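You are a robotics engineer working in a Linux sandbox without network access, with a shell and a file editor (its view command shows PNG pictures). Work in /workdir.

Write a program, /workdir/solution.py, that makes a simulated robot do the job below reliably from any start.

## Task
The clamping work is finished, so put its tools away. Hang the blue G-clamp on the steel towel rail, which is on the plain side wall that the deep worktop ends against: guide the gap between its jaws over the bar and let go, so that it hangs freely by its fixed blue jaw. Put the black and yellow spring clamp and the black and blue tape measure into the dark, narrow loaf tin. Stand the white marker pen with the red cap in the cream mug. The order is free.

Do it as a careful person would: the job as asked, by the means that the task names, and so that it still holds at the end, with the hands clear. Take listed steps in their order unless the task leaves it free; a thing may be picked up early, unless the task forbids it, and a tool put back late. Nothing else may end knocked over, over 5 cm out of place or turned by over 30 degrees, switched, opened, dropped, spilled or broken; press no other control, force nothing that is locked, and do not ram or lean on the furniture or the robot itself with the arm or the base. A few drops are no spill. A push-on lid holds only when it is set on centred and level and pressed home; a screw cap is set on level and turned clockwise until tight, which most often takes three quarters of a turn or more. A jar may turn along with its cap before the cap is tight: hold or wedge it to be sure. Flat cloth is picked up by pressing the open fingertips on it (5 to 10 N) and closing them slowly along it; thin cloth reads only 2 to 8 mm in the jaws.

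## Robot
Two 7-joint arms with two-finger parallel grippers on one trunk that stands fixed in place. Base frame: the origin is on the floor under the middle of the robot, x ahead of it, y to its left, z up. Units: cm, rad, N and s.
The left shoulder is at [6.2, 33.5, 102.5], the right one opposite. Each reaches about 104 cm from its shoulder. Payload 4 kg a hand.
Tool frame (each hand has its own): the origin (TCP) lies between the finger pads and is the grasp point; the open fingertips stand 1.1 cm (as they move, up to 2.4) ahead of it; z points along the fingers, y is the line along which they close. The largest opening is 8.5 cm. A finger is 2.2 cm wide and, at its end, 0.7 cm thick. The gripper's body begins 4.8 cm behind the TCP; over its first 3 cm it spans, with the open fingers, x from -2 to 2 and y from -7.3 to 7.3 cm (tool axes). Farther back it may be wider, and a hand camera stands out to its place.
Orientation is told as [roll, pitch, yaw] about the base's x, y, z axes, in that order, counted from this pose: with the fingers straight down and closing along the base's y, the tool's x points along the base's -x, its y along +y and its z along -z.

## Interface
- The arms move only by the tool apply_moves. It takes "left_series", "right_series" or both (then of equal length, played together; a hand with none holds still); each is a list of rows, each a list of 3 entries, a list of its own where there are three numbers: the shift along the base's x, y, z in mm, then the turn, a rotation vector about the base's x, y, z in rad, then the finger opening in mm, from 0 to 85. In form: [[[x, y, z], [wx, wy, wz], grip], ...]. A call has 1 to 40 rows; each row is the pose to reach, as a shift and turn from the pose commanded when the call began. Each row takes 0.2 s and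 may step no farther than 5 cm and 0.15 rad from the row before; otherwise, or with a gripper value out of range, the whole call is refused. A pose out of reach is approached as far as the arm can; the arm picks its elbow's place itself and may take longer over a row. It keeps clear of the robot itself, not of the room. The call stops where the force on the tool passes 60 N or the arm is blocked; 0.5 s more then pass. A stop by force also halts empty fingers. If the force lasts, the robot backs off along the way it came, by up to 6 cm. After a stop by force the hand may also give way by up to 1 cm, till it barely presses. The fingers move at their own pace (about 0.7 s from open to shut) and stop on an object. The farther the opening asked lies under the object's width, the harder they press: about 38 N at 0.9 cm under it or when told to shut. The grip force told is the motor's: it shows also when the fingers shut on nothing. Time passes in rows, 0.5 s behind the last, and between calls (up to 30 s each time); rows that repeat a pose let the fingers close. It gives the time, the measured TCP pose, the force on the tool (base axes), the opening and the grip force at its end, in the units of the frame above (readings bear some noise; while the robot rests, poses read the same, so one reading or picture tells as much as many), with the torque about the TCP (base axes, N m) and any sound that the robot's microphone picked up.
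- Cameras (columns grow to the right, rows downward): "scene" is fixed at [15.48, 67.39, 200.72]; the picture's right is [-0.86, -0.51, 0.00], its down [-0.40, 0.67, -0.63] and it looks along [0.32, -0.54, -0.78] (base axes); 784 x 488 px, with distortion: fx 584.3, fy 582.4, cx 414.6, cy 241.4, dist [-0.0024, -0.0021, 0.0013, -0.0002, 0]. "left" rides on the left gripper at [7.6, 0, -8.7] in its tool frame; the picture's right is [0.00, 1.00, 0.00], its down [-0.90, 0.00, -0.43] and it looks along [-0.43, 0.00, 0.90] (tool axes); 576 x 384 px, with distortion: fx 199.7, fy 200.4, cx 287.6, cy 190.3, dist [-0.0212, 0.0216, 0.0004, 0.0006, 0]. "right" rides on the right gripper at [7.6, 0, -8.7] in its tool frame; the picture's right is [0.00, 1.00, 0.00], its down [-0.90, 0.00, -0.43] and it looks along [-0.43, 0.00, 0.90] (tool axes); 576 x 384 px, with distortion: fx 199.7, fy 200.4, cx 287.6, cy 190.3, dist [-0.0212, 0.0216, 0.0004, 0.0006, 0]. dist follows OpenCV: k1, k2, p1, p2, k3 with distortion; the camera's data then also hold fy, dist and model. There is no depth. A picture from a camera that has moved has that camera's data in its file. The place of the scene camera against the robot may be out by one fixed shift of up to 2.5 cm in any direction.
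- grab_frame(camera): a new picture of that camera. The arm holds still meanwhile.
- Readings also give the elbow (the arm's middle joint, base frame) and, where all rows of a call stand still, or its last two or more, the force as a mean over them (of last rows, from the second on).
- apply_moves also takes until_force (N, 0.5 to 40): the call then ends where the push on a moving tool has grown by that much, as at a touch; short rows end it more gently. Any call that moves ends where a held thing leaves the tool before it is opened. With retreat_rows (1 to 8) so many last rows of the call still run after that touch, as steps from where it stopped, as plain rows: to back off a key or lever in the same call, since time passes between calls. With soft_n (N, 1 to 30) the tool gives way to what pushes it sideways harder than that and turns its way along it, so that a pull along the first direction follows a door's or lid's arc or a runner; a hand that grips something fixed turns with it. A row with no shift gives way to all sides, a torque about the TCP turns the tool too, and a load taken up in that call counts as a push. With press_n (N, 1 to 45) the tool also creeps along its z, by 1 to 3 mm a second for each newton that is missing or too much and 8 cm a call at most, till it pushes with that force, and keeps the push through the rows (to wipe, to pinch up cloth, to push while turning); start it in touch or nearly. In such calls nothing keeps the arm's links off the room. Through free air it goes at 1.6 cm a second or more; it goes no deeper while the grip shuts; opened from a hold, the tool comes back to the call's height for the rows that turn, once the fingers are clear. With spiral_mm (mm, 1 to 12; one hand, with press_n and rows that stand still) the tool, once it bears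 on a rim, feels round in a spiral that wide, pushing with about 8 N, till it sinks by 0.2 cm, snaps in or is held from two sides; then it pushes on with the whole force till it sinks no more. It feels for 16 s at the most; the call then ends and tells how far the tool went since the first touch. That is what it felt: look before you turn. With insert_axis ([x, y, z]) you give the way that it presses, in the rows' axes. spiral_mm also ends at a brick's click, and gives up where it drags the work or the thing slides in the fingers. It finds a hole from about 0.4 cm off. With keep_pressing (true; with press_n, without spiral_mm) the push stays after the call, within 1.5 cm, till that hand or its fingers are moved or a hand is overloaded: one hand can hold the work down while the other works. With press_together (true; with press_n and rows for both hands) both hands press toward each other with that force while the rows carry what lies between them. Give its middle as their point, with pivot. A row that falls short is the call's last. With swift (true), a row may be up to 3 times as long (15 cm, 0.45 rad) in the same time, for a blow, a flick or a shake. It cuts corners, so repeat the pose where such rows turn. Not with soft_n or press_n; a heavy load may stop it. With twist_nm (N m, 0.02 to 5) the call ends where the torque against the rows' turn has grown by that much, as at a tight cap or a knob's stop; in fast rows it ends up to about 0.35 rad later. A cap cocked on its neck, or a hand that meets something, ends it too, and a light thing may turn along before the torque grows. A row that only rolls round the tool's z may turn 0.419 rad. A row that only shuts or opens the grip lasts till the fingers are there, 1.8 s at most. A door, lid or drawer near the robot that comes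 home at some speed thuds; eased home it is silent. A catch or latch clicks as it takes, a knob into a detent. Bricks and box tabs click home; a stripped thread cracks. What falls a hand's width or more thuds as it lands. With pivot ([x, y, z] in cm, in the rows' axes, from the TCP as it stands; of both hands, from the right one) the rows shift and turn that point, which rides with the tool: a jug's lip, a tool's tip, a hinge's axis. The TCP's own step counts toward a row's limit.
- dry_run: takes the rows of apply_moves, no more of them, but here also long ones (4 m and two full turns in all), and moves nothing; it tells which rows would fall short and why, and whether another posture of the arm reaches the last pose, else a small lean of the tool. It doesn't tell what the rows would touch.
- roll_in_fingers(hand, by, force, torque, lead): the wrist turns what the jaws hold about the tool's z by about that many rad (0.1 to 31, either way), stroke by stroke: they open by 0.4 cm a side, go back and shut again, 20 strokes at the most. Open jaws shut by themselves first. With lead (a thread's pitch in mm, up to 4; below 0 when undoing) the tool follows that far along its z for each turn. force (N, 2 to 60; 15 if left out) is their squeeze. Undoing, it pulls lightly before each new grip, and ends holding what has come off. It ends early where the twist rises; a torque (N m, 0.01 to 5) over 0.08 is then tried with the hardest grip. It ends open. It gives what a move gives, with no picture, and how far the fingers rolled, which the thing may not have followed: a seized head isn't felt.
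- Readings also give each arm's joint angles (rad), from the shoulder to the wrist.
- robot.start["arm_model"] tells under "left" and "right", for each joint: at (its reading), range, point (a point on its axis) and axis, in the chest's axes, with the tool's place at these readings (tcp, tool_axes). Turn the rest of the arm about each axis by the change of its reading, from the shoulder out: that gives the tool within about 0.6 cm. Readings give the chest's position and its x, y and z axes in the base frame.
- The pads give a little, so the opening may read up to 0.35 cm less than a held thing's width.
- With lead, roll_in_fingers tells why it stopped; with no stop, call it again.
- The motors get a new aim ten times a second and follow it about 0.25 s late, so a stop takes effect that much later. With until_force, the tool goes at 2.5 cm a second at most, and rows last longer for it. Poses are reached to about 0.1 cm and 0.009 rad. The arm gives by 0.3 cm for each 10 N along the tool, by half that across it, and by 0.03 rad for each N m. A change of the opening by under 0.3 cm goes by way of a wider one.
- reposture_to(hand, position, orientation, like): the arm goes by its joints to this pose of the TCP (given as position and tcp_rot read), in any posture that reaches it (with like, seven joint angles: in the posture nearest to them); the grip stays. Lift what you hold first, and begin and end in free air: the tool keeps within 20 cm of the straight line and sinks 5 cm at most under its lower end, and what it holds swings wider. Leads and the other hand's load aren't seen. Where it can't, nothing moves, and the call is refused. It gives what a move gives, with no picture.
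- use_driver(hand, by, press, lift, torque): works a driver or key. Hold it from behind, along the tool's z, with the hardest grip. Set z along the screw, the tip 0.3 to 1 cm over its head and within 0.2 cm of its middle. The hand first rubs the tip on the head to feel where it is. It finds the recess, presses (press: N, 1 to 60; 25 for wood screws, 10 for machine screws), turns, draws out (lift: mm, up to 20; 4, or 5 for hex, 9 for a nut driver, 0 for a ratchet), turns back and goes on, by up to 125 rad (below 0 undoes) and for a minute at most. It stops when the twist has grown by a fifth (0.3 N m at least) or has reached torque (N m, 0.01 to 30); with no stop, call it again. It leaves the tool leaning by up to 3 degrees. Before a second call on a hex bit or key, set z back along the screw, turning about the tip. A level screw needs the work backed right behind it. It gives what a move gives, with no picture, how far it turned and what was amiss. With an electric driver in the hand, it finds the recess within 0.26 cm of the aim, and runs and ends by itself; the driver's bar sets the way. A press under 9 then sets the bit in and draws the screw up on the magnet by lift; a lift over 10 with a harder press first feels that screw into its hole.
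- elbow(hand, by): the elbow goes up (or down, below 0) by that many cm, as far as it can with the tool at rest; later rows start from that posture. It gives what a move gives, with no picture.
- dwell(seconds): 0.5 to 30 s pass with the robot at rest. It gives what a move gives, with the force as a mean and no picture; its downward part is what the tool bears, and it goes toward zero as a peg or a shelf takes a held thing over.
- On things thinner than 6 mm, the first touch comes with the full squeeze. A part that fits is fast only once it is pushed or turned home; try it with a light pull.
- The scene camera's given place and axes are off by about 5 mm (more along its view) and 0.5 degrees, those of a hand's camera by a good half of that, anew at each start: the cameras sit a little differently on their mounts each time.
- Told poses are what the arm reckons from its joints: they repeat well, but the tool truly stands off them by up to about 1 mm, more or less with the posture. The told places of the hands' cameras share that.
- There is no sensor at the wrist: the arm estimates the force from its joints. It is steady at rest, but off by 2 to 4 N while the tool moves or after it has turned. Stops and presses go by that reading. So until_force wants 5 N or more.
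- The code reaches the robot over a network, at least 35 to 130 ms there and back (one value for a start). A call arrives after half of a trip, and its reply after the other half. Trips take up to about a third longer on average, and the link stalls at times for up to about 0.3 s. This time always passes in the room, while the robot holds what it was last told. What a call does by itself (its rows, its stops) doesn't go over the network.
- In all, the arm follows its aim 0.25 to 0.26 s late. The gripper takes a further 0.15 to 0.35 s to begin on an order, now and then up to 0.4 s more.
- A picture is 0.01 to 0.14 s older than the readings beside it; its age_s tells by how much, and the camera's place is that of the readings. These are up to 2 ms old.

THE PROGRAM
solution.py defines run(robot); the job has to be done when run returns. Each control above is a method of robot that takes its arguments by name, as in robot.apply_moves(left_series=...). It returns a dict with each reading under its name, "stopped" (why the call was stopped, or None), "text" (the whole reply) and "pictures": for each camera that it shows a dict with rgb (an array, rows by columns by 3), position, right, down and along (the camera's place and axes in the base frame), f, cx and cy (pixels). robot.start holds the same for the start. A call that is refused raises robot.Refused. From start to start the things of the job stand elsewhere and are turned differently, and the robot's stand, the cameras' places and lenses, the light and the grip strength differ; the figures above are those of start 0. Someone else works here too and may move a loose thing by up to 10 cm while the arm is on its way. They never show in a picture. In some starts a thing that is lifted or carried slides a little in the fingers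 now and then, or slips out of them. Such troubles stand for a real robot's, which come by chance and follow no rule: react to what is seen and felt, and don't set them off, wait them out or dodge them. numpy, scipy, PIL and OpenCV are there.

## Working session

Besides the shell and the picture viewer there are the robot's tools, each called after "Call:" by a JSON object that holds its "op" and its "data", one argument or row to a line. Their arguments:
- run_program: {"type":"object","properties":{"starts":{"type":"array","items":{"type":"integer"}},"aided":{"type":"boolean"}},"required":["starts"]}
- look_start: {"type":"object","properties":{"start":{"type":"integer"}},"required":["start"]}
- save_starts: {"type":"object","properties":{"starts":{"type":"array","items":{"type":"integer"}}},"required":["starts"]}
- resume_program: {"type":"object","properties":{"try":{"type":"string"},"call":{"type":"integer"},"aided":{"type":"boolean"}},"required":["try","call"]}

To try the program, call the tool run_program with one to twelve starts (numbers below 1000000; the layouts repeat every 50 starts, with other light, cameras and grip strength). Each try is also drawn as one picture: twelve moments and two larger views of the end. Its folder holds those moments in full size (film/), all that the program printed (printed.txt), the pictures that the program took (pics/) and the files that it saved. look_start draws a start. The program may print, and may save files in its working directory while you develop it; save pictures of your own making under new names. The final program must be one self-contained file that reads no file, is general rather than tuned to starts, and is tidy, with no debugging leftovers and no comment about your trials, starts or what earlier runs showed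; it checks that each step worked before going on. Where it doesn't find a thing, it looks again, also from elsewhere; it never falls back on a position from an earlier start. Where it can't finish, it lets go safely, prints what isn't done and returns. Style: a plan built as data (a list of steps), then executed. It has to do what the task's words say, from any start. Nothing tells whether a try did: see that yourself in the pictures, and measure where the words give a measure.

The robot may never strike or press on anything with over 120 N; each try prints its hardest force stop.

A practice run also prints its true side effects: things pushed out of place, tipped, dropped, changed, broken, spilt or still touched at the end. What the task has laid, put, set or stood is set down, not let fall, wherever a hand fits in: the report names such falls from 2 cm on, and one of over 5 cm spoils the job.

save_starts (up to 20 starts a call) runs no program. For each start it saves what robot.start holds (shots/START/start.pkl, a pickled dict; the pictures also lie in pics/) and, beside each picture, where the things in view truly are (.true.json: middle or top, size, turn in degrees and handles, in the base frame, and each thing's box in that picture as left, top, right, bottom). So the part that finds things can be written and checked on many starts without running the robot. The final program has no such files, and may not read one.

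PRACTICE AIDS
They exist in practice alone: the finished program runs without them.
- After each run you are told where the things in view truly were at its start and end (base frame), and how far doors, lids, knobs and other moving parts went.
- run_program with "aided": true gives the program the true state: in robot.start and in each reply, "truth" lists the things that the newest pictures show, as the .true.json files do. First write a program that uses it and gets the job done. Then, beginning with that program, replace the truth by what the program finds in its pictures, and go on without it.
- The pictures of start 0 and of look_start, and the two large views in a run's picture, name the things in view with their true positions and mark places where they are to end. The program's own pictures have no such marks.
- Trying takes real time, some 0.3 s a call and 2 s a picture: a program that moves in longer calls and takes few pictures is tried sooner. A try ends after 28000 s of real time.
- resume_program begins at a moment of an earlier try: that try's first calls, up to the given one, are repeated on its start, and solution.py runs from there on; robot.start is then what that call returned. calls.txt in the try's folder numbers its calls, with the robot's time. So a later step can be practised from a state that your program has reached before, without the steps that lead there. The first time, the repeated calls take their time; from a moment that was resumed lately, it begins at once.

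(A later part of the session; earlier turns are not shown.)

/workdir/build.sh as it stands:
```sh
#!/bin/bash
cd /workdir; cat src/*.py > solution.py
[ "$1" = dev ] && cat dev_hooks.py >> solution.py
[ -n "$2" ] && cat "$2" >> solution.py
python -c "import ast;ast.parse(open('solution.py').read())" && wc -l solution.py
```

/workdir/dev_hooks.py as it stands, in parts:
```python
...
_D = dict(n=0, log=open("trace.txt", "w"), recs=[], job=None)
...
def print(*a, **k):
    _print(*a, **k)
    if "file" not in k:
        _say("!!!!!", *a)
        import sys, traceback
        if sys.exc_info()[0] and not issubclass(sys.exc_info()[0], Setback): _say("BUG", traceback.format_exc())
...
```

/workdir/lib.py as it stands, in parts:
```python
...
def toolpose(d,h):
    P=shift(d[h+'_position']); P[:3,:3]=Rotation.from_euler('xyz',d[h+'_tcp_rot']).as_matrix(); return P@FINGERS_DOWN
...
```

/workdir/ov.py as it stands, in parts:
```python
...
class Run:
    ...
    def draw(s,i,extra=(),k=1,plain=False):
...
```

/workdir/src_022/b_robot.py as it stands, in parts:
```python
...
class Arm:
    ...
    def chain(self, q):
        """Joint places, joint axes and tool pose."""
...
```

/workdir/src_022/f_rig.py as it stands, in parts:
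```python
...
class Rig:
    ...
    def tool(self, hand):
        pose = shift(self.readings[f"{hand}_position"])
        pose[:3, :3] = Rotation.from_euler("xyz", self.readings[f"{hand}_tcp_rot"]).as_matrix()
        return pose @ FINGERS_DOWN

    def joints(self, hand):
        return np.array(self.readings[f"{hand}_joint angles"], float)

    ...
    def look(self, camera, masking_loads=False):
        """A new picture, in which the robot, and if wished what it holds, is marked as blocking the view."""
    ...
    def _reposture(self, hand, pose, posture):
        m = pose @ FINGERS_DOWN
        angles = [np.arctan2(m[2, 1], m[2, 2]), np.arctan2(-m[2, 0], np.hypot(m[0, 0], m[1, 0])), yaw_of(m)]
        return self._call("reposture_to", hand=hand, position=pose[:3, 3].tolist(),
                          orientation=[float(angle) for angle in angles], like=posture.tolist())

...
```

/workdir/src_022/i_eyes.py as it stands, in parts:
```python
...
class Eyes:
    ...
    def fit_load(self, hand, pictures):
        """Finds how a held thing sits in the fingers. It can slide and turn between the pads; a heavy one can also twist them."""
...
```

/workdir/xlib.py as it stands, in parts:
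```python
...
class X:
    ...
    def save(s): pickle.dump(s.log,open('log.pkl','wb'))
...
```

```bash
cd /workdir && cat > wid.py <<'E'
import glob,re,sys
for d in sorted(glob.glob('runs/*_start*')):
    if int(d[5:8])<int(sys.argv[1]): continue
    try: L=open(d+'/trace.txt').read().split('\n')
    except: continue
    cur=None; out=[]
    for l in L:
        if '===== put the spring' in l: break
        m=re.match(r'\s*([\d.]+)\s+\d+\s+(apply_|repost|dwell) (\w) \(([-\d. ]+) y-?\d+\) w([\d.]+)/(\d+)',l)
        if m:
            t,k,h,p,w,f=m.groups()
            if int(f)>10:
                if not out or out[-1][0]!=h or out[-1][2]: out.append([h,[],False,f])
                if not out[-1][1] or abs(float(w)-out[-1][1][-1][1])>0.035: out[-1][1].append((float(t),float(w)))
            elif out and out[-1][0]==h: out[-1][2]=True
        if 'left the fingers' in l and out: out[-1][1].append((float(l.split()[0]),0))
    print(d[5:], ' | '.join(f"{h}{f}N "+' '.join('%d:%.2f'%(t-s[0][0],w) for t,w in s) for h,s,_,f in out))
E
python wid.py 18 | cut -c1-170; ls runs/023_start36/film; cat mkres.py
```

```text
018_start0 r37N 0:7.59 | l37N 0:2.31
018_start1 l22N 0:2.23 | r22N 0:2.12
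018_start13 r27N 0:2.20 | l28N 0:7.60 | r28N 0:2.24 14:2.20
018_start14 r37N 0:7.65 1:7.60 | l37N 0:2.20
018_start16 r33N 0:7.60 10:7.52 | l34N 0:2.20
018_start23 r26N 0:7.60 4:0.00 | r22N 0:0.00 | r26N 0:7.60 11:7.52 | l26N 0:2.20 | r27N 0:2.24 23:2.17 27:2.13 32:2.03
018_start5 l22N 0:7.59 | r22N 0:2.24
018_start7 l24N 0:7.60 18:7.51 | r25N 0:2.21
019_start12 r38N 0:7.63
019_start15 l41N 0:7.60 | r41N 0:2.20
019_start17 r28N 0:2.21 3:0.00 | r28N 0:2.32 4:2.23
019_start2 r21N 0:7.67 1:7.60 5:0.00 | r21N 0:7.63 3:0.00 | r21N 0:7.63 3:0.00 | r21N 0:2.23 30:2.02 32:1.51 | l21N 0:7.52 14:0.00
019_start28 l30N 0:7.60 | r30N 0:2.20
019_start29 l26N 0:7.65 3:7.55 | r26N 0:2.21 | l25N 0:7.65 19:7.55
019_start3 r24N 0:7.68 | l25N 0:2.30 12:2.22
019_start31 r39N 0:7.65 7:7.60
019_start4 r43N 0:2.38 3:0.00 | r42N 0:7.60 | l42N 0:2.16 | r43N 0:2.23 23:2.16 30:2.12
019_start6 l37N 0:7.60 | r37N 0:2.26 18:2.22
019_start8 r37N 0:7.63
019_start9 l44N 0:2.30 19:2.26
020_start17 r28N 0:2.23 14:0.00 | r28N 0:2.21 3:0.00 | l28N 0:2.21 1:2.16 5:2.07 | r28N 0:7.57 16:7.47
020_start2 r21N 0:2.23 | l21N 0:1.44 | r22N 0:7.63 18:7.56
020_start22 r31N 0:7.72 | l31N 0:1.43 19:1.36 | r29N 0:7.55 | r30N 0:7.48 18:7.00 26:0.00
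020_start23 r26N 0:7.64 16:7.45 | l26N 0:1.44 25:1.52 67:1.44 | r26N 0:7.68 18:7.64 25:7.60
020_start25 l20N 0:7.60 | r20N 0:1.48 20:1.44 | l20N 0:7.63 | l20N 0:7.72 | r20N 0:1.37 19:1.31
020_start29 l25N 0:7.68 4:7.60 17:7.55 | r25N 0:1.47 24:1.52 28:1.47 56:1.15 61:0.00
020_start37 l39N 0:7.62 | r39N 0:1.44 | l39N 0:7.55 | r40N 0:1.41 27:1.37
020_start5 l22N 0:7.59 | r23N 0:1.45 36:1.39 38:1.25 39:1.19 | l23N 0:7.59 | r22N 0:1.45 25:1.39 | l22N 0:7.59 | l22N 0:7.59 5:0.00 | l22N 0:7.66 3:0.00 | l22N 0:7.59 3:0
021_start10 r25N 0:7.60
021_start11 r35N 0:2.21
021_start18 l39N 0:7.63
021_start19 l43N 0:7.59 3:7.53
021_start20 l41N 0:7.67
021_start21 r28N 0:7.59 6:0.00 | r28N 0:7.59
021_start22 r30N 0:2.28
021_start24 l19N 0:7.60
021_start25 l20N 0:2.32
021_start26 r34N 0:7.59 15:7.53 21:0.00
021_start27 l43N 0:7.60
021_start30 r42N 0:7.59
022_start10 r25N 0:7.60 6:7.44 9:7.40
022_start18 l38N 0:7.60 | r39N 0:2.21
022_start19 l43N 0:7.59 | r43N 0:2.21 64:2.16 | l42N 0:7.64
022_start20 l42N 0:7.67 | r42N 0:2.19
022_start21 r28N 0:7.59 | l28N 0:2.16 | r28N 0:2.27 13:2.21
022_start22 r31N 0:2.31 10:2.21
022_start24 l20N 0:7.60 6:0.00 | l19N 0:7.60 13:0.00
022_start26 r34N 0:7.59 19:7.45
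022_start27 l43N 0:7.60 13:7.56 | r44N 0:2.25 23:2.21
022_start30 r43N 0:7.59 | l43N 0:2.19 | r43N 0:2.31 21:2.25 25:2.19
022_start32 r41N 0:2.19
022_start33 l36N 0:2.20 | r36N 0:2.20
023_start34 l40N 0:2.20 31:2.24
023_start35 l33N 0:2.32 4:2.28
023_start36 r21N 0:7.63 13:7.48 18:0.00
023_start37 r40N 0:2.29
023_start38 l36N 0:7.60 | r37N 0:2.20
023_start39 l43N 0:7.63 | r43N 0:2.23
023_start52 r28N 0:7.63
023_start53 r27N 0:7.64 | l26N 0:2.52 13:2.32
023_start57 l34N 0:7.60 | r34N 0:2.24 18:2.20
023_start69 l34N 0:7.60 | r36N 0:2.21
023_start74 l37N 0:7.59 | r37N 0:2.20
023_start81 r42N 0:7.63
00_0s.png
01_20s.png
02_52s.png
03_86s.png
04_112s.png
05_148s.png
06_201s.png
07_249s.png
08_319s.png
09_399s.png
10_494s.png
11_585s.png
# mkres.py RUN rec when exp.py  -> builds solution.py that resumes with the state of a record and runs experiment(job)
import sys,pickle,glob,base64,subprocess
d=sorted(glob.glob(f'runs/{sys.argv[1]}') or glob.glob(f'runs/{sys.argv[1]}*'))[-1]; recs=pickle.load(open(d+'/recs.pkl','rb')); st=recs[int(sys.argv[2])][sys.argv[3]]; start=pickle.load(open(d+'/start.pkl','rb'))
blob=base64.b64encode(pickle.dumps((start,st))).decode()
open('/tmp/res.py','w').write(open(sys.argv[4]).read()+f'''
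import base64 as _b64
def _run(robot):
    start, st = _pickle.loads(_b64.b64decode("{blob}"))
    now = dict(robot.start); robot.start = start
    job = Job(robot); rig = job.rig
    rig.readings.update(st["readings"]); rig.readings.update(now)
    job.scene.poses = dict(st["poses"]); job.scene.last_seen = dict(st["poses"]); job.scene.homes = dict(st["homes"]); rig.scene_shift = st["shift"]
    if st["rail"] is not None: job.scene.set_rail(st["rail"])
    rig.loads = {{h: Load(n, P.copy()) for h, (n, P) in st["loads"].items()}}
    for h in HANDS: rig.grips[h] = 0.0 if h in rig.loads else WIDE_OPEN
    experiment(job)
''')
print(subprocess.run(['./build.sh','dev','/tmp/res.py'],capture_output=True,text=True))
```

```bash
cd /workdir && cat > exp_a.py <<'E'
def experiment(job):
    rig=job.rig
    for c in ("right","left","scene"):
        p=rig.look(c)
    job.eyes.fit_load("right",[rig.look("right")])
    print(rig.tool("right"), rig.joints("right"))
    for t in _D["truth"] or []: print(t)
E
python mkres.py 023_start36 11 after exp_a.py
```

```text
CompletedProcess(args=['./build.sh', 'dev', '/tmp/res.py'], returncode=0, stdout='2263 solution.py\n', stderr='')
```

Call:
{"op": "resume_program", "data": {
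  "try": "023_start36",
  "call": 42,
  "aided": true
}}

```text
start 36: the program crashed; ended at 113 s after 4 calls; force stops 0; side effects: g clamp is still touched; picture: runs/024_start36/film.png
truly, at the start (base frame, cm): spring clamp middle [55.0, 26.6, 91.2], turned -45.0 degrees; loaf tin middle [55.9, 41.7, 93.5], turned -45.0 degrees; tape measure middle [42.8, 38.2, 93.3], turned -176.0 degrees; marker pen middle [29.1, 48.6, 90.9], turned -52.0 degrees; mug top [35.7, 60.2, 90.7], turned -179.0 degrees; g clamp middle [75.7, 8.3, 91.3], turned 52.0 degrees; towel rail top [72.5, -51.3, 110.7], turned -45.0 degrees; mug middle [33.9, 60.2, 94.7], turned -179.0 degrees; 13 amp fuse middle [52.2, 57.6, 90.3], turned 35.0 degrees
truly, at the end (base frame, cm): spring clamp middle [55.0, 26.6, 91.2], turned -45.0 degrees; loaf tin middle [55.9, 41.7, 93.5], turned -45.0 degrees; tape measure middle [42.8, 38.2, 93.3], turned -176.0 degrees; marker pen middle [29.1, 48.6, 90.9], turned -52.0 degrees; g clamp middle [65.8, -1.3, 126.5], turned 57.0 degrees; towel rail top [72.5, -51.3, 110.7], turned -45.0 degrees
truly, parts that move: spare battery release button turns from 0 (shut) to 14 (open) degrees: -0 at the start, -0 to -0 on the way, -0 at the end; top tool drawer slides from 0 (shut) to 420 (open) mm: 0 at the start, 0 to 0 on the way, 0 at the end
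sim time 112 pictures 4
Traceback (most recent call last):
  File "solution.py", line 2240, in run
    _run(_Spy(robot))
    ~~~~^^^^^^^^^^^^^
  File "solution.py", line 2263, in _run
    experiment(job)
    ~~~~~~~~~~^^^^^
  File "solution.py", line 2249, in experiment
    job.eyes.fit_load("right",[rig.look("right")])
    ~~~~~~~~~~~~~~~~~^^^^^^^^^^^^^^^^^^^^^^^^^^^^^
  File "solution.py", line 2177, in g
    if before: before(self, *a, **k)
               ~~~~~~^^^^^^^^^^^^^^^
  File "solution.py", line 2216, in <lambda>
    _hook(Eyes, "fit_load", lambda e, r, h, ps: _say("   fit_load", *[p.tag for p in ps], "d%.2f" % displacement(SHAPES[e.rig.loads[h].name], _D["was"], e.rig.loads[h].pose), _hold(e.rig.loads[h].pose)), before=lambda e, h, ps: _D.update(was=e.rig.loads[h].pose))
                                                                                                                                                                                                                                                  ~~~~~~~~~~~^^^
KeyError: 'right'
```

```bash
cd /workdir && ls runs/024_start36/pics runs/023_start36/pics | head -40; python - <<'E'
from PIL import Image
import glob
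a=sorted(glob.glob('runs/024_start36/pics/*right.png'))[0]
b=[f for f in sorted(glob.glob('runs/023_start36/pics/*right.png'))]
print(a,b[:8])
l=sorted(glob.glob('runs/024_start36/pics/*left.png'))[0]
b=[f for f in b if int(f.split('/')[-1][:3])<=39][-1]; print(b)
im=Image.new('RGB',(1152,768))
im.paste(Image.open(b),(0,0)); im.paste(Image.open(a),(576,0)); im.paste(Image.open(l),(0,384))
f=Image.open('runs/023_start36/film/04_112s.png'); print(f.size)
w,h=f.size
im.paste(f.crop((int(w*.2),int(h*.05),int(w*.6),int(h*.45))).resize((576,384)),(576,384))
im.save('view/a.png')
E
```

```text
runs/023_start36/pics:
000_left.json
000_left.png
000_right.json
000_right.png
000_scene.json
000_scene.png
001_scene.json
001_scene.png
008_scene.json
008_scene.png
010_right.json
010_right.png
013_right.json
013_right.png
017_right.json
017_right.png
021_left.json
021_left.png
025_left.json
025_left.png
030_left.json
030_left.png
034_left.json
034_left.png
042_right.json
042_right.png
045_right.json
045_right.png
051_right.json
051_right.png
060_scene.json
060_scene.png
066_right.json
066_right.png
069_right.json
069_right.png
071_right.json
071_right.png
075_left.json
runs/024_start36/pics/058_right.png ['runs/023_start36/pics/000_right.png', 'runs/023_start36/pics/010_right.png', 'runs/023_start36/pics/013_right.png', 'runs/023_start36/pics/017_right.png', 'runs/023_start36/pics/042_right.png', 'runs/023_start36/pics/045_right.png', 'runs/023_start36/pics/051_right.png', 'runs/023_start36/pics/066_right.png']
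runs/023_start36/pics/017_right.png
(640, 400)
```

View /workdir/view/a.png

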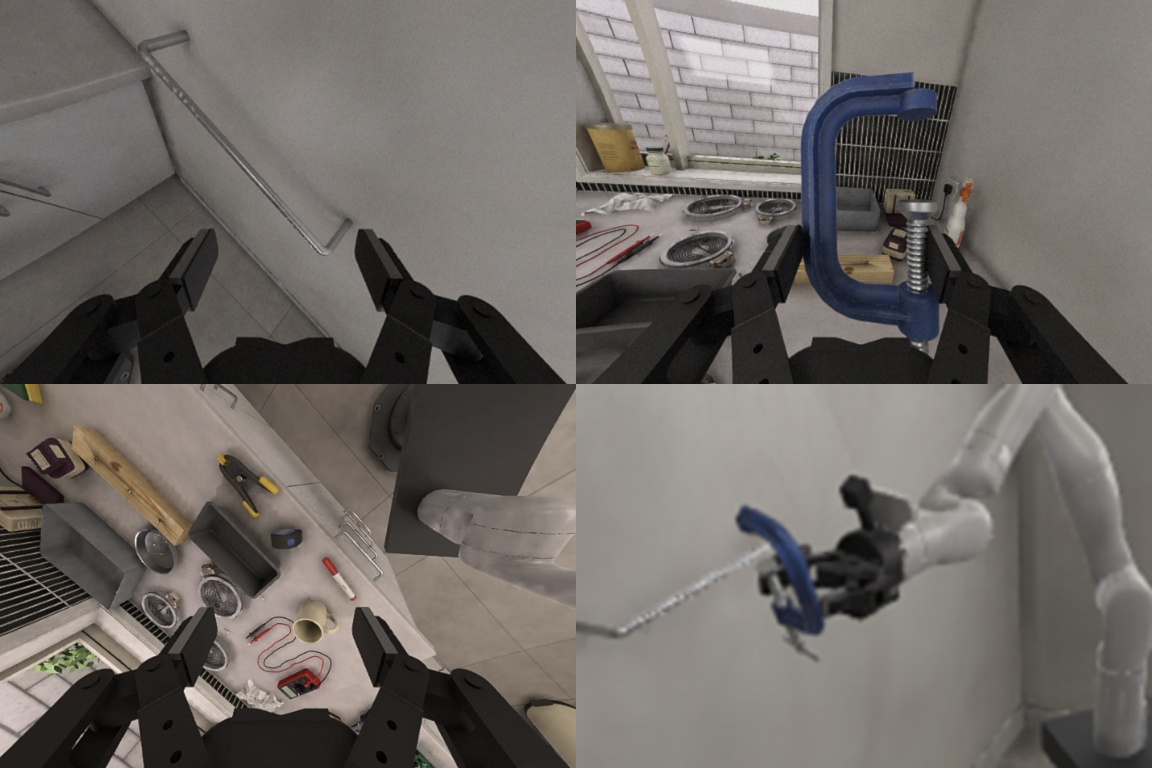

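```bash
cd /workdir && python mkres.py 023_start36 11 before exp_a.py >/dev/null; cat ov.py | head -70
```

```text
from lib import *
import os
class Run:
    def __init__(s,r):
        s.dir=sorted(glob.glob(f'/workdir/runs/{r}') or glob.glob(f'/workdir/runs/{r}*'))[-1]; s.recs=pickle.load(open(s.dir+'/recs.pkl','rb')); s.start=pickle.load(open(s.dir+'/start.pkl','rb'))
        fs=sorted(f for f in os.listdir(s.dir+'/pics') if f.endswith('png') and not f.startswith('000'))
        fs.sort(key=lambda f:int(f.split('_')[0]))
        calls=[l.split() for l in open(s.dir+'/calls.txt')]
        by={}
        for f in fs: by.setdefault(int(f.split('_')[0]),[]).append(f)
        s.files=[]; k=0; keys=sorted(by)
        for rec in s.recs:
            while not (len(by[keys[k]])==1 and rec['camera'] in by[keys[k]][0] and s._near(by[keys[k]][0],rec)): k+=1
            s.files.append(s.dir+'/pics/'+by[keys[k]][0]); k+=1
    def _near(s,f,rec):
        if rec['camera']=='scene': return True
        c=json.load(open(s.dir+'/pics/'+f[:-4]+'.json')); return np.linalg.norm((toolpose(rec['before']['readings'],rec['camera'])@CAMERA_IN_TOOL)[:3,3]-c['position'])<1.5
    def data(s,i):
        c=pic(s.files[i])
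        return c
    def job(s,i,when='before'):
        st=s.recs[i][when]; me=s
        class R:
            Refused=RuntimeError; start=s.start; idx=i
            def grab_frame(r,camera): return {'pictures':{camera:me.data(r.idx)}}
        j=Job(R()); j.rig.readings.update(st['readings']); j.scene.poses=dict(st['poses']); j.scene.last_seen=dict(st['poses']); j.scene.spare_places=dict(st['poses']); j.scene.homes=dict(st['homes']); j.rig.scene_shift=st['shift']
        if st['rail'] is not None: j.scene.set_rail(st['rail'])
        j.rig.loads={h:Load(n,P.copy()) for h,(n,P) in st['loads'].items()}
        for h,l in j.rig.loads.items(): j.scene.spare_places.setdefault(l.name,None)
        return j
    def picture(s,j,i):
        j.rig.robot.idx=i; p=j.rig.look(s.recs[i]['camera'],**s.recs[i]['options']); p.tag=str(i); return p
    def draw(s,i,extra=(),k=1,plain=False):
        rec=s.recs[i]; c=s.data(i); items=[]
        if rec['camera']=='scene': c['position']=c['position']+rec['before']['shift']
        nxt=i
        while nxt+1<len(s.recs) and s.recs[nxt+1]['before']['readings']['time_s']==rec['before']['readings']['time_s'] and s.recs[nxt+1]['camera']!=rec['camera'] and nxt==i: nxt+=1
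        for st,col in ((rec['before'],(0,0,255)),(s.recs[nxt].get('after',rec['before']),(0,255,0))):
            if plain: break
            items+=[(n,P,col) for n,P in st['poses'].items()]
            items+=[(n,toolpose(rec['before']['readings'],h)@P,col) for h,(n,P) in st['loads'].items() if h in rec['before']['loads']]
        im=overlay(c,items+list(extra),k)
        R=rec.get('after',rec['before'])['rail']
        if R is not None and not plain:
            W=carry(R,RAIL_LINE); W=W[(W-c['position'])@c['along']>2]
            for u,v in np.clip(proj(c,W),-999,2999): cv2.circle(im,(int(u*k),int(v*k)),2,(0,255,255),-1)
        cv2.putText(im,'%d%s'%(i,rec['camera'][0]),(4,18),0,.6,(255,255,255),2); return cv2.resize(im,(576*k,384*k))
def sheet(ims,cols=3,out='view/o.png'):
    ims=list(ims); ims+=[0*ims[0]]*(-len(ims)%cols); cv2.imwrite(out,np.vstack([np.hstack(ims[i:i+cols]) for i in range(0,len(ims),cols)]))
if __name__=='__main__':
    r=Run(sys.argv[1]); ids=list(map(int,sys.argv[2:])); sheet([r.draw(i) for i in ids],3 if len(ids)>4 else 2)
```

Call:
{"op": "resume_program", "data": {
  "try": "023_start36",
  "call": 42,
  "aided": true
}}

```text
start 36: the program ran to its end; ended at 112 s after 4 calls; force stops 0; side effects: g clamp is still touched; picture: runs/025_start36/film.png
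truly, at the start (base frame, cm): spring clamp middle [55.0, 26.6, 91.2], turned -45.0 degrees; loaf tin middle [55.9, 41.7, 93.5], turned -45.0 degrees; tape measure middle [42.8, 38.2, 93.3], turned -176.0 degrees; marker pen middle [29.1, 48.6, 90.9], turned -52.0 degrees; mug top [35.7, 60.2, 90.7], turned -179.0 degrees; g clamp middle [75.7, 8.3, 91.3], turned 52.0 degrees; towel rail top [72.5, -51.3, 110.7], turned -45.0 degrees; mug middle [33.9, 60.2, 94.7], turned -179.0 degrees; 13 amp fuse middle [52.2, 57.6, 90.3], turned 35.0 degrees
truly, at the end (base frame, cm): spring clamp middle [55.0, 26.6, 91.2], turned -45.0 degrees; loaf tin middle [55.9, 41.7, 93.5], turned -45.0 degrees; tape measure middle [42.8, 38.2, 93.3], turned -176.0 degrees; marker pen middle [29.1, 48.6, 90.9], turned -52.0 degrees; g clamp middle [65.7, -1.5, 126.8], turned 51.0 degrees; towel rail top [72.5, -51.3, 110.7], turned -45.0 degrees
[[ -0.12   0.62   0.77  64.47]
 [  0.02  -0.77   0.63  -1.05]
 [  0.99   0.09   0.08 126.32]
 [  0.     0.     0.     1.  ]] [-0.19  0.37 -0.69  1.92  0.36 -0.7   0.04]
{'name': 'spring clamp', 'centre': [55.0, 26.6, 91.2], 'size': [15.2, 4.3, 2.3], 'yaw': -45.0, 'tilt': 2, 'foot_top_z': [89.9, 92.6], 'handles': [[50.9, 27.6, 91.1]]}
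{'name': 'loaf tin', 'centre': [55.9, 41.7, 93.5], 'size': [25.0, 13.0, 7.0], 'yaw': -45.0, 'tilt': 0, 'foot_top_z': [90.0, 97.0]}
{'name': 'tape measure', 'centre': [42.8, 38.2, 93.3], 'size': [7.2, 3.2, 6.7], 'yaw': -176.0, 'tilt': 1, 'foot_top_z': [90.0, 96.7]}
{'name': 'marker pen', 'centre': [29.1, 48.6, 90.9], 'size': [13.5, 2.0, 1.8], 'yaw': -52.0, 'tilt': 0, 'foot_top_z': [90.0, 91.8]}
{'name': 'g clamp', 'centre': [65.7, -1.5, 126.8], 'size': [19.4, 9.9, 2.7], 'yaw': 51.0, 'tilt': 71, 'foot_top_z': [116.8, 136.8], 'handles': [[64.2, 2.4, 128.7]]}
{'name': 'towel rail', 'top': [72.5, -51.3, 110.7], 'size': [1.6, 34.0], 'yaw': -45.0}
sim time 111 pictures 4
```

```bash
cd /workdir && cat runs/025_start36/trace.txt | cut -c1-170; python ov.py 025_start36 0 3; python - <<'E'
from ov import *
r=Run('023_start36'); a=r.draw(11,k=2); b=Run('025_start36').draw(3,k=2)
cv2.imwrite('view/o.png',np.hstack([a[100:768,300:900],b[100:768,300:900]]))
E
```

```text
 111.2   1 look #0r [ 57.  -6. 133.]
 111.2   1 look #1l [ 28.  25. 139.]
 111.2   1 look #2s [ 75.  88. 163.]
 111.2   1 look #3r [ 57.  -6. 133.]
 111.2   2    fit_load #3r d1.23 at[ 0.4  1.  -0.6] z[ 0.48  0.06 -0.88] y[ 0.02 -1.   -0.06]
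 111.2   2 !!!!! [[ -0.12   0.62   0.77  64.47]
 [  0.02  -0.77   0.63  -1.05]
 [  0.99   0.09   0.08 126.32]
 [  0.     0.     0.     1.  ]] [-0.19  0.37 -0.69  1.92  0.36 -0.7   0.04]
 111.2   2 !!!!! {'name': 'spring clamp', 'centre': [55.0, 26.6, 91.2], 'size': [15.2, 4.3, 2.3], 'yaw': -45.0, 'tilt': 2, 'foot_top_z': [89.9, 92.6], 'handles': [[50.9, 
 111.2   2 !!!!! {'name': 'loaf tin', 'centre': [55.9, 41.7, 93.5], 'size': [25.0, 13.0, 7.0], 'yaw': -45.0, 'tilt': 0, 'foot_top_z': [90.0, 97.0]}
 111.2   2 !!!!! {'name': 'tape measure', 'centre': [42.8, 38.2, 93.3], 'size': [7.2, 3.2, 6.7], 'yaw': -176.0, 'tilt': 1, 'foot_top_z': [90.0, 96.7]}
 111.2   2 !!!!! {'name': 'marker pen', 'centre': [29.1, 48.6, 90.9], 'size': [13.5, 2.0, 1.8], 'yaw': -52.0, 'tilt': 0, 'foot_top_z': [90.0, 91.8]}
 111.2   2 !!!!! {'name': 'g clamp', 'centre': [65.7, -1.5, 126.8], 'size': [19.4, 9.9, 2.7], 'yaw': 51.0, 'tilt': 71, 'foot_top_z': [116.8, 136.8], 'handles': [[64.2, 2.
 111.2   2 !!!!! {'name': 'towel rail', 'top': [72.5, -51.3, 110.7], 'size': [1.6, 34.0], 'yaw': -45.0}
```

View /workdir/view/o.png

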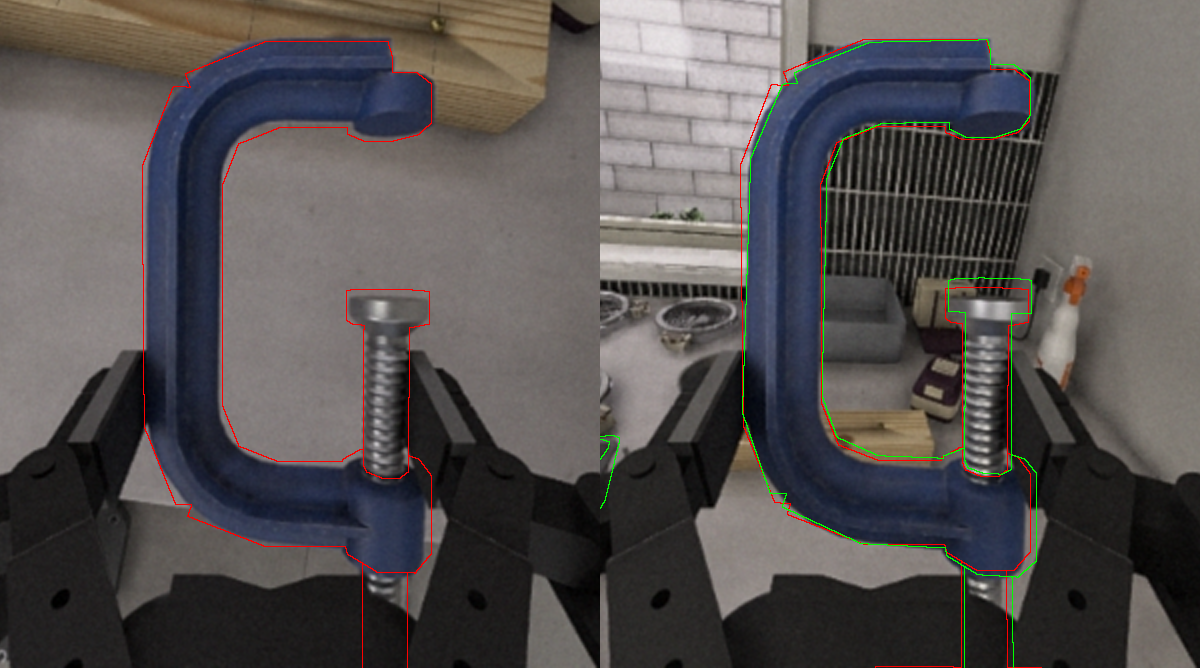

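```bash
cd /workdir && python - <<'E'
from ov import *
r=Run('023_start36'); print(r.recs[12]['before']['readings']['right_joint angles'], toolpose(r.recs[12]['before']['readings'],'right').round(2))
E
```

```text
[-0.728, 0.585, -0.553, 1.934, 0.983, -1.031, -0.178] [[ -0.2    0.49   0.85  70.4 ]
 [  0.09  -0.85   0.52 -30.4 ]
 [  0.98   0.18   0.12 118.64]
 [  0.     0.     0.     1.  ]]
```

```bash
cd /workdir && cat > exp_a.py <<'E'
def experiment(job):
    rig=job.rig; h="right"; arm=rig.arms[h]
    a=rig.joints(h); b=np.array([-0.728, 0.585, -0.553, 1.934, 0.983, -1.031, -0.178])
    for s in np.linspace(0,1.1,7)[1:]:
        q=a+s*(b-a)
        rig._reposture(h,arm.chain(q)[2],q)
        job.eyes.fit_load(h,[rig.look(h)])
E
python mkres.py 023_start36 11 before exp_a.py >/dev/null
```

```text
(no output)
```

Call:
{"op": "resume_program", "data": {
  "try": "023_start36",
  "call": 42,
  "aided": true
}}

```text
start 36: the program ran to its end; ended at 123 s after 12 calls; force stops 0; side effects: g clamp is still touched; picture: runs/026_start36/film.png
truly, at the start (base frame, cm): spring clamp middle [55.0, 26.6, 91.2], turned -45.0 degrees; loaf tin middle [55.9, 41.7, 93.5], turned -45.0 degrees; tape measure middle [42.8, 38.2, 93.3], turned -176.0 degrees; marker pen middle [29.1, 48.6, 90.9], turned -52.0 degrees; mug top [35.7, 60.2, 90.7], turned -179.0 degrees; g clamp middle [75.7, 8.3, 91.3], turned 52.0 degrees; towel rail top [72.5, -51.3, 110.7], turned -45.0 degrees; mug middle [33.9, 60.2, 94.7], turned -179.0 degrees; 13 amp fuse middle [52.2, 57.6, 90.3], turned 35.0 degrees
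truly, at the end (base frame, cm): spring clamp middle [55.0, 26.6, 91.2], turned -45.0 degrees; loaf tin middle [55.9, 41.7, 93.5], turned -45.0 degrees; tape measure middle [42.8, 38.2, 93.3], turned -176.0 degrees; marker pen middle [29.1, 48.6, 90.9], turned -52.0 degrees; g clamp middle [71.2, -33.6, 117.7], turned 60.0 degrees; towel rail top [72.5, -51.3, 110.7], turned -45.0 degrees
sim time 123 pictures 6
```

```bash
cd /workdir && cut -c1-150 $(ls -d runs/* | tail -1)/trace.txt
```

```text
 113.4   1    repost r (67.3 -6.4 125.4 y164) w7.40/22 F [  3.   1. -10.]  
 113.4   1 look #0r [ 59. -11. 132.]
 113.4   1    fit_load #0r d2.10 at[ 0.6  1.1 -0.3] z[ 0.51  0.14 -0.85] y[-0.02 -0.98 -0.17]
 115.1   1    repost r (69.3 -11.9 124.2 y162) w7.40/21 F [  5.  -0. -10.]  
 115.1   1 look #1r [ 61. -17. 131.]
 115.1   2    fit_load #1r d0.00 at[ 0.6  1.1 -0.3] z[ 0.51  0.14 -0.85] y[-0.02 -0.98 -0.17]
 117.0   2    repost r (70.6 -17.5 122.7 y160) w7.40/21 F [ 6.  1. -9.]  
 117.0   2 look #2r [ 62. -22. 129.]
 117.0   3    fit_load #2r d0.00 at[ 0.6  1.1 -0.3] z[ 0.51  0.14 -0.85] y[-0.02 -0.98 -0.17]
 118.9   3    repost r (71.1 -22.9 121.1 y156) w7.40/22 F [  6.   1. -10.]  
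 118.9   3 look #3r [ 62. -27. 128.]
 118.9   3    fit_load #3r d0.00 at[ 0.6  1.1 -0.3] z[ 0.51  0.14 -0.85] y[-0.02 -0.98 -0.17]
 120.8   3    repost r (70.8 -28.2 119.3 y155) w7.40/22 F [  4.   1. -10.]  
 120.8   4 look #4r [ 62. -32. 126.]
 120.8   4    fit_load #4r d0.00 at[ 0.6  1.1 -0.3] z[ 0.51  0.14 -0.85] y[-0.02 -0.98 -0.17]
 122.9   4    repost r (69.8 -33.2 117.4 y153) w7.40/21 F [ 5.  0. -8.]  
 122.9   5 look #5r [ 61. -37. 124.]
 122.9   5    fit_load #5r d0.00 at[ 0.6  1.1 -0.3] z[ 0.51  0.14 -0.85] y[-0.02 -0.98 -0.17]
```

```bash
cd /workdir && python - <<'E'
from ov import *
a=Run('023_start36').draw(11,k=3,plain=True); b=Run('025_start36').draw(3,k=3,plain=True); c=Run('026_start36').draw(1,k=3,plain=True)
cv2.imwrite('view/o.png',np.hstack([x[500:1100,560:1200] for x in (a,b,c)]))
E
sed -n 1,80p src/b_robot.py | grep -n -A14 "def fingertip\|def finger_balls"
```

```text
15:def fingertip(opening):
16-    """How far the fingertips stand ahead of the TCP; the linkage swings them forward as it shuts."""
17-    return np.sqrt(5.75 ** 2 - (opening / 2 - 0.57) ** 2) - 3.3
18-
19-
20-def finger_joints(opening):
21-    """Places (y, z) of one finger's tip, knuckle and crank."""
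22-    tip, inner = fingertip(opening), opening / 2
23-    swing = np.arctan2(tip + 3.3, inner - 0.57) - 0.99
24-    return np.array([[inner, tip], [inner + 2.5, tip - 5.1], [3.06 + 3.17 * np.cos(swing), 3.17 * np.sin(swing) - 8.35]])
25-
26-
27:def finger_balls(opening, spacing=1.3):
28-    """Balls along the edges of both fingers and their linkages."""
29-    tip, knuckle, crank = finger_joints(opening)
30-    outlines = [(1.1, 0.0, [tip - [0, 3.7], tip]),
31-                (1.1, 0.0, [tip + [0.7, 0], tip + [0.7, -0.3]]),
32-                (0.6, 0.55, [tip + [0.8, -1.2], tip + [0.8, -4.0]]),
33-                (1.1, 0.65, [tip + [1.3, -4.5], knuckle]),
34-                (1.3, 0.7, [knuckle, crank])]
35-    return np.vstack([beads([[sx * half, sy * y, z] for y, z in line], radius, spacing)
36-                      for half, radius, line in outlines for sx in (-1, 1) for sy in (-1, 1)])
37-
38-
39-def hand_balls(opening):
40-    """A few generous balls around the whole hand."""
41-    tip, knuckle, crank = finger_joints(opening)
```

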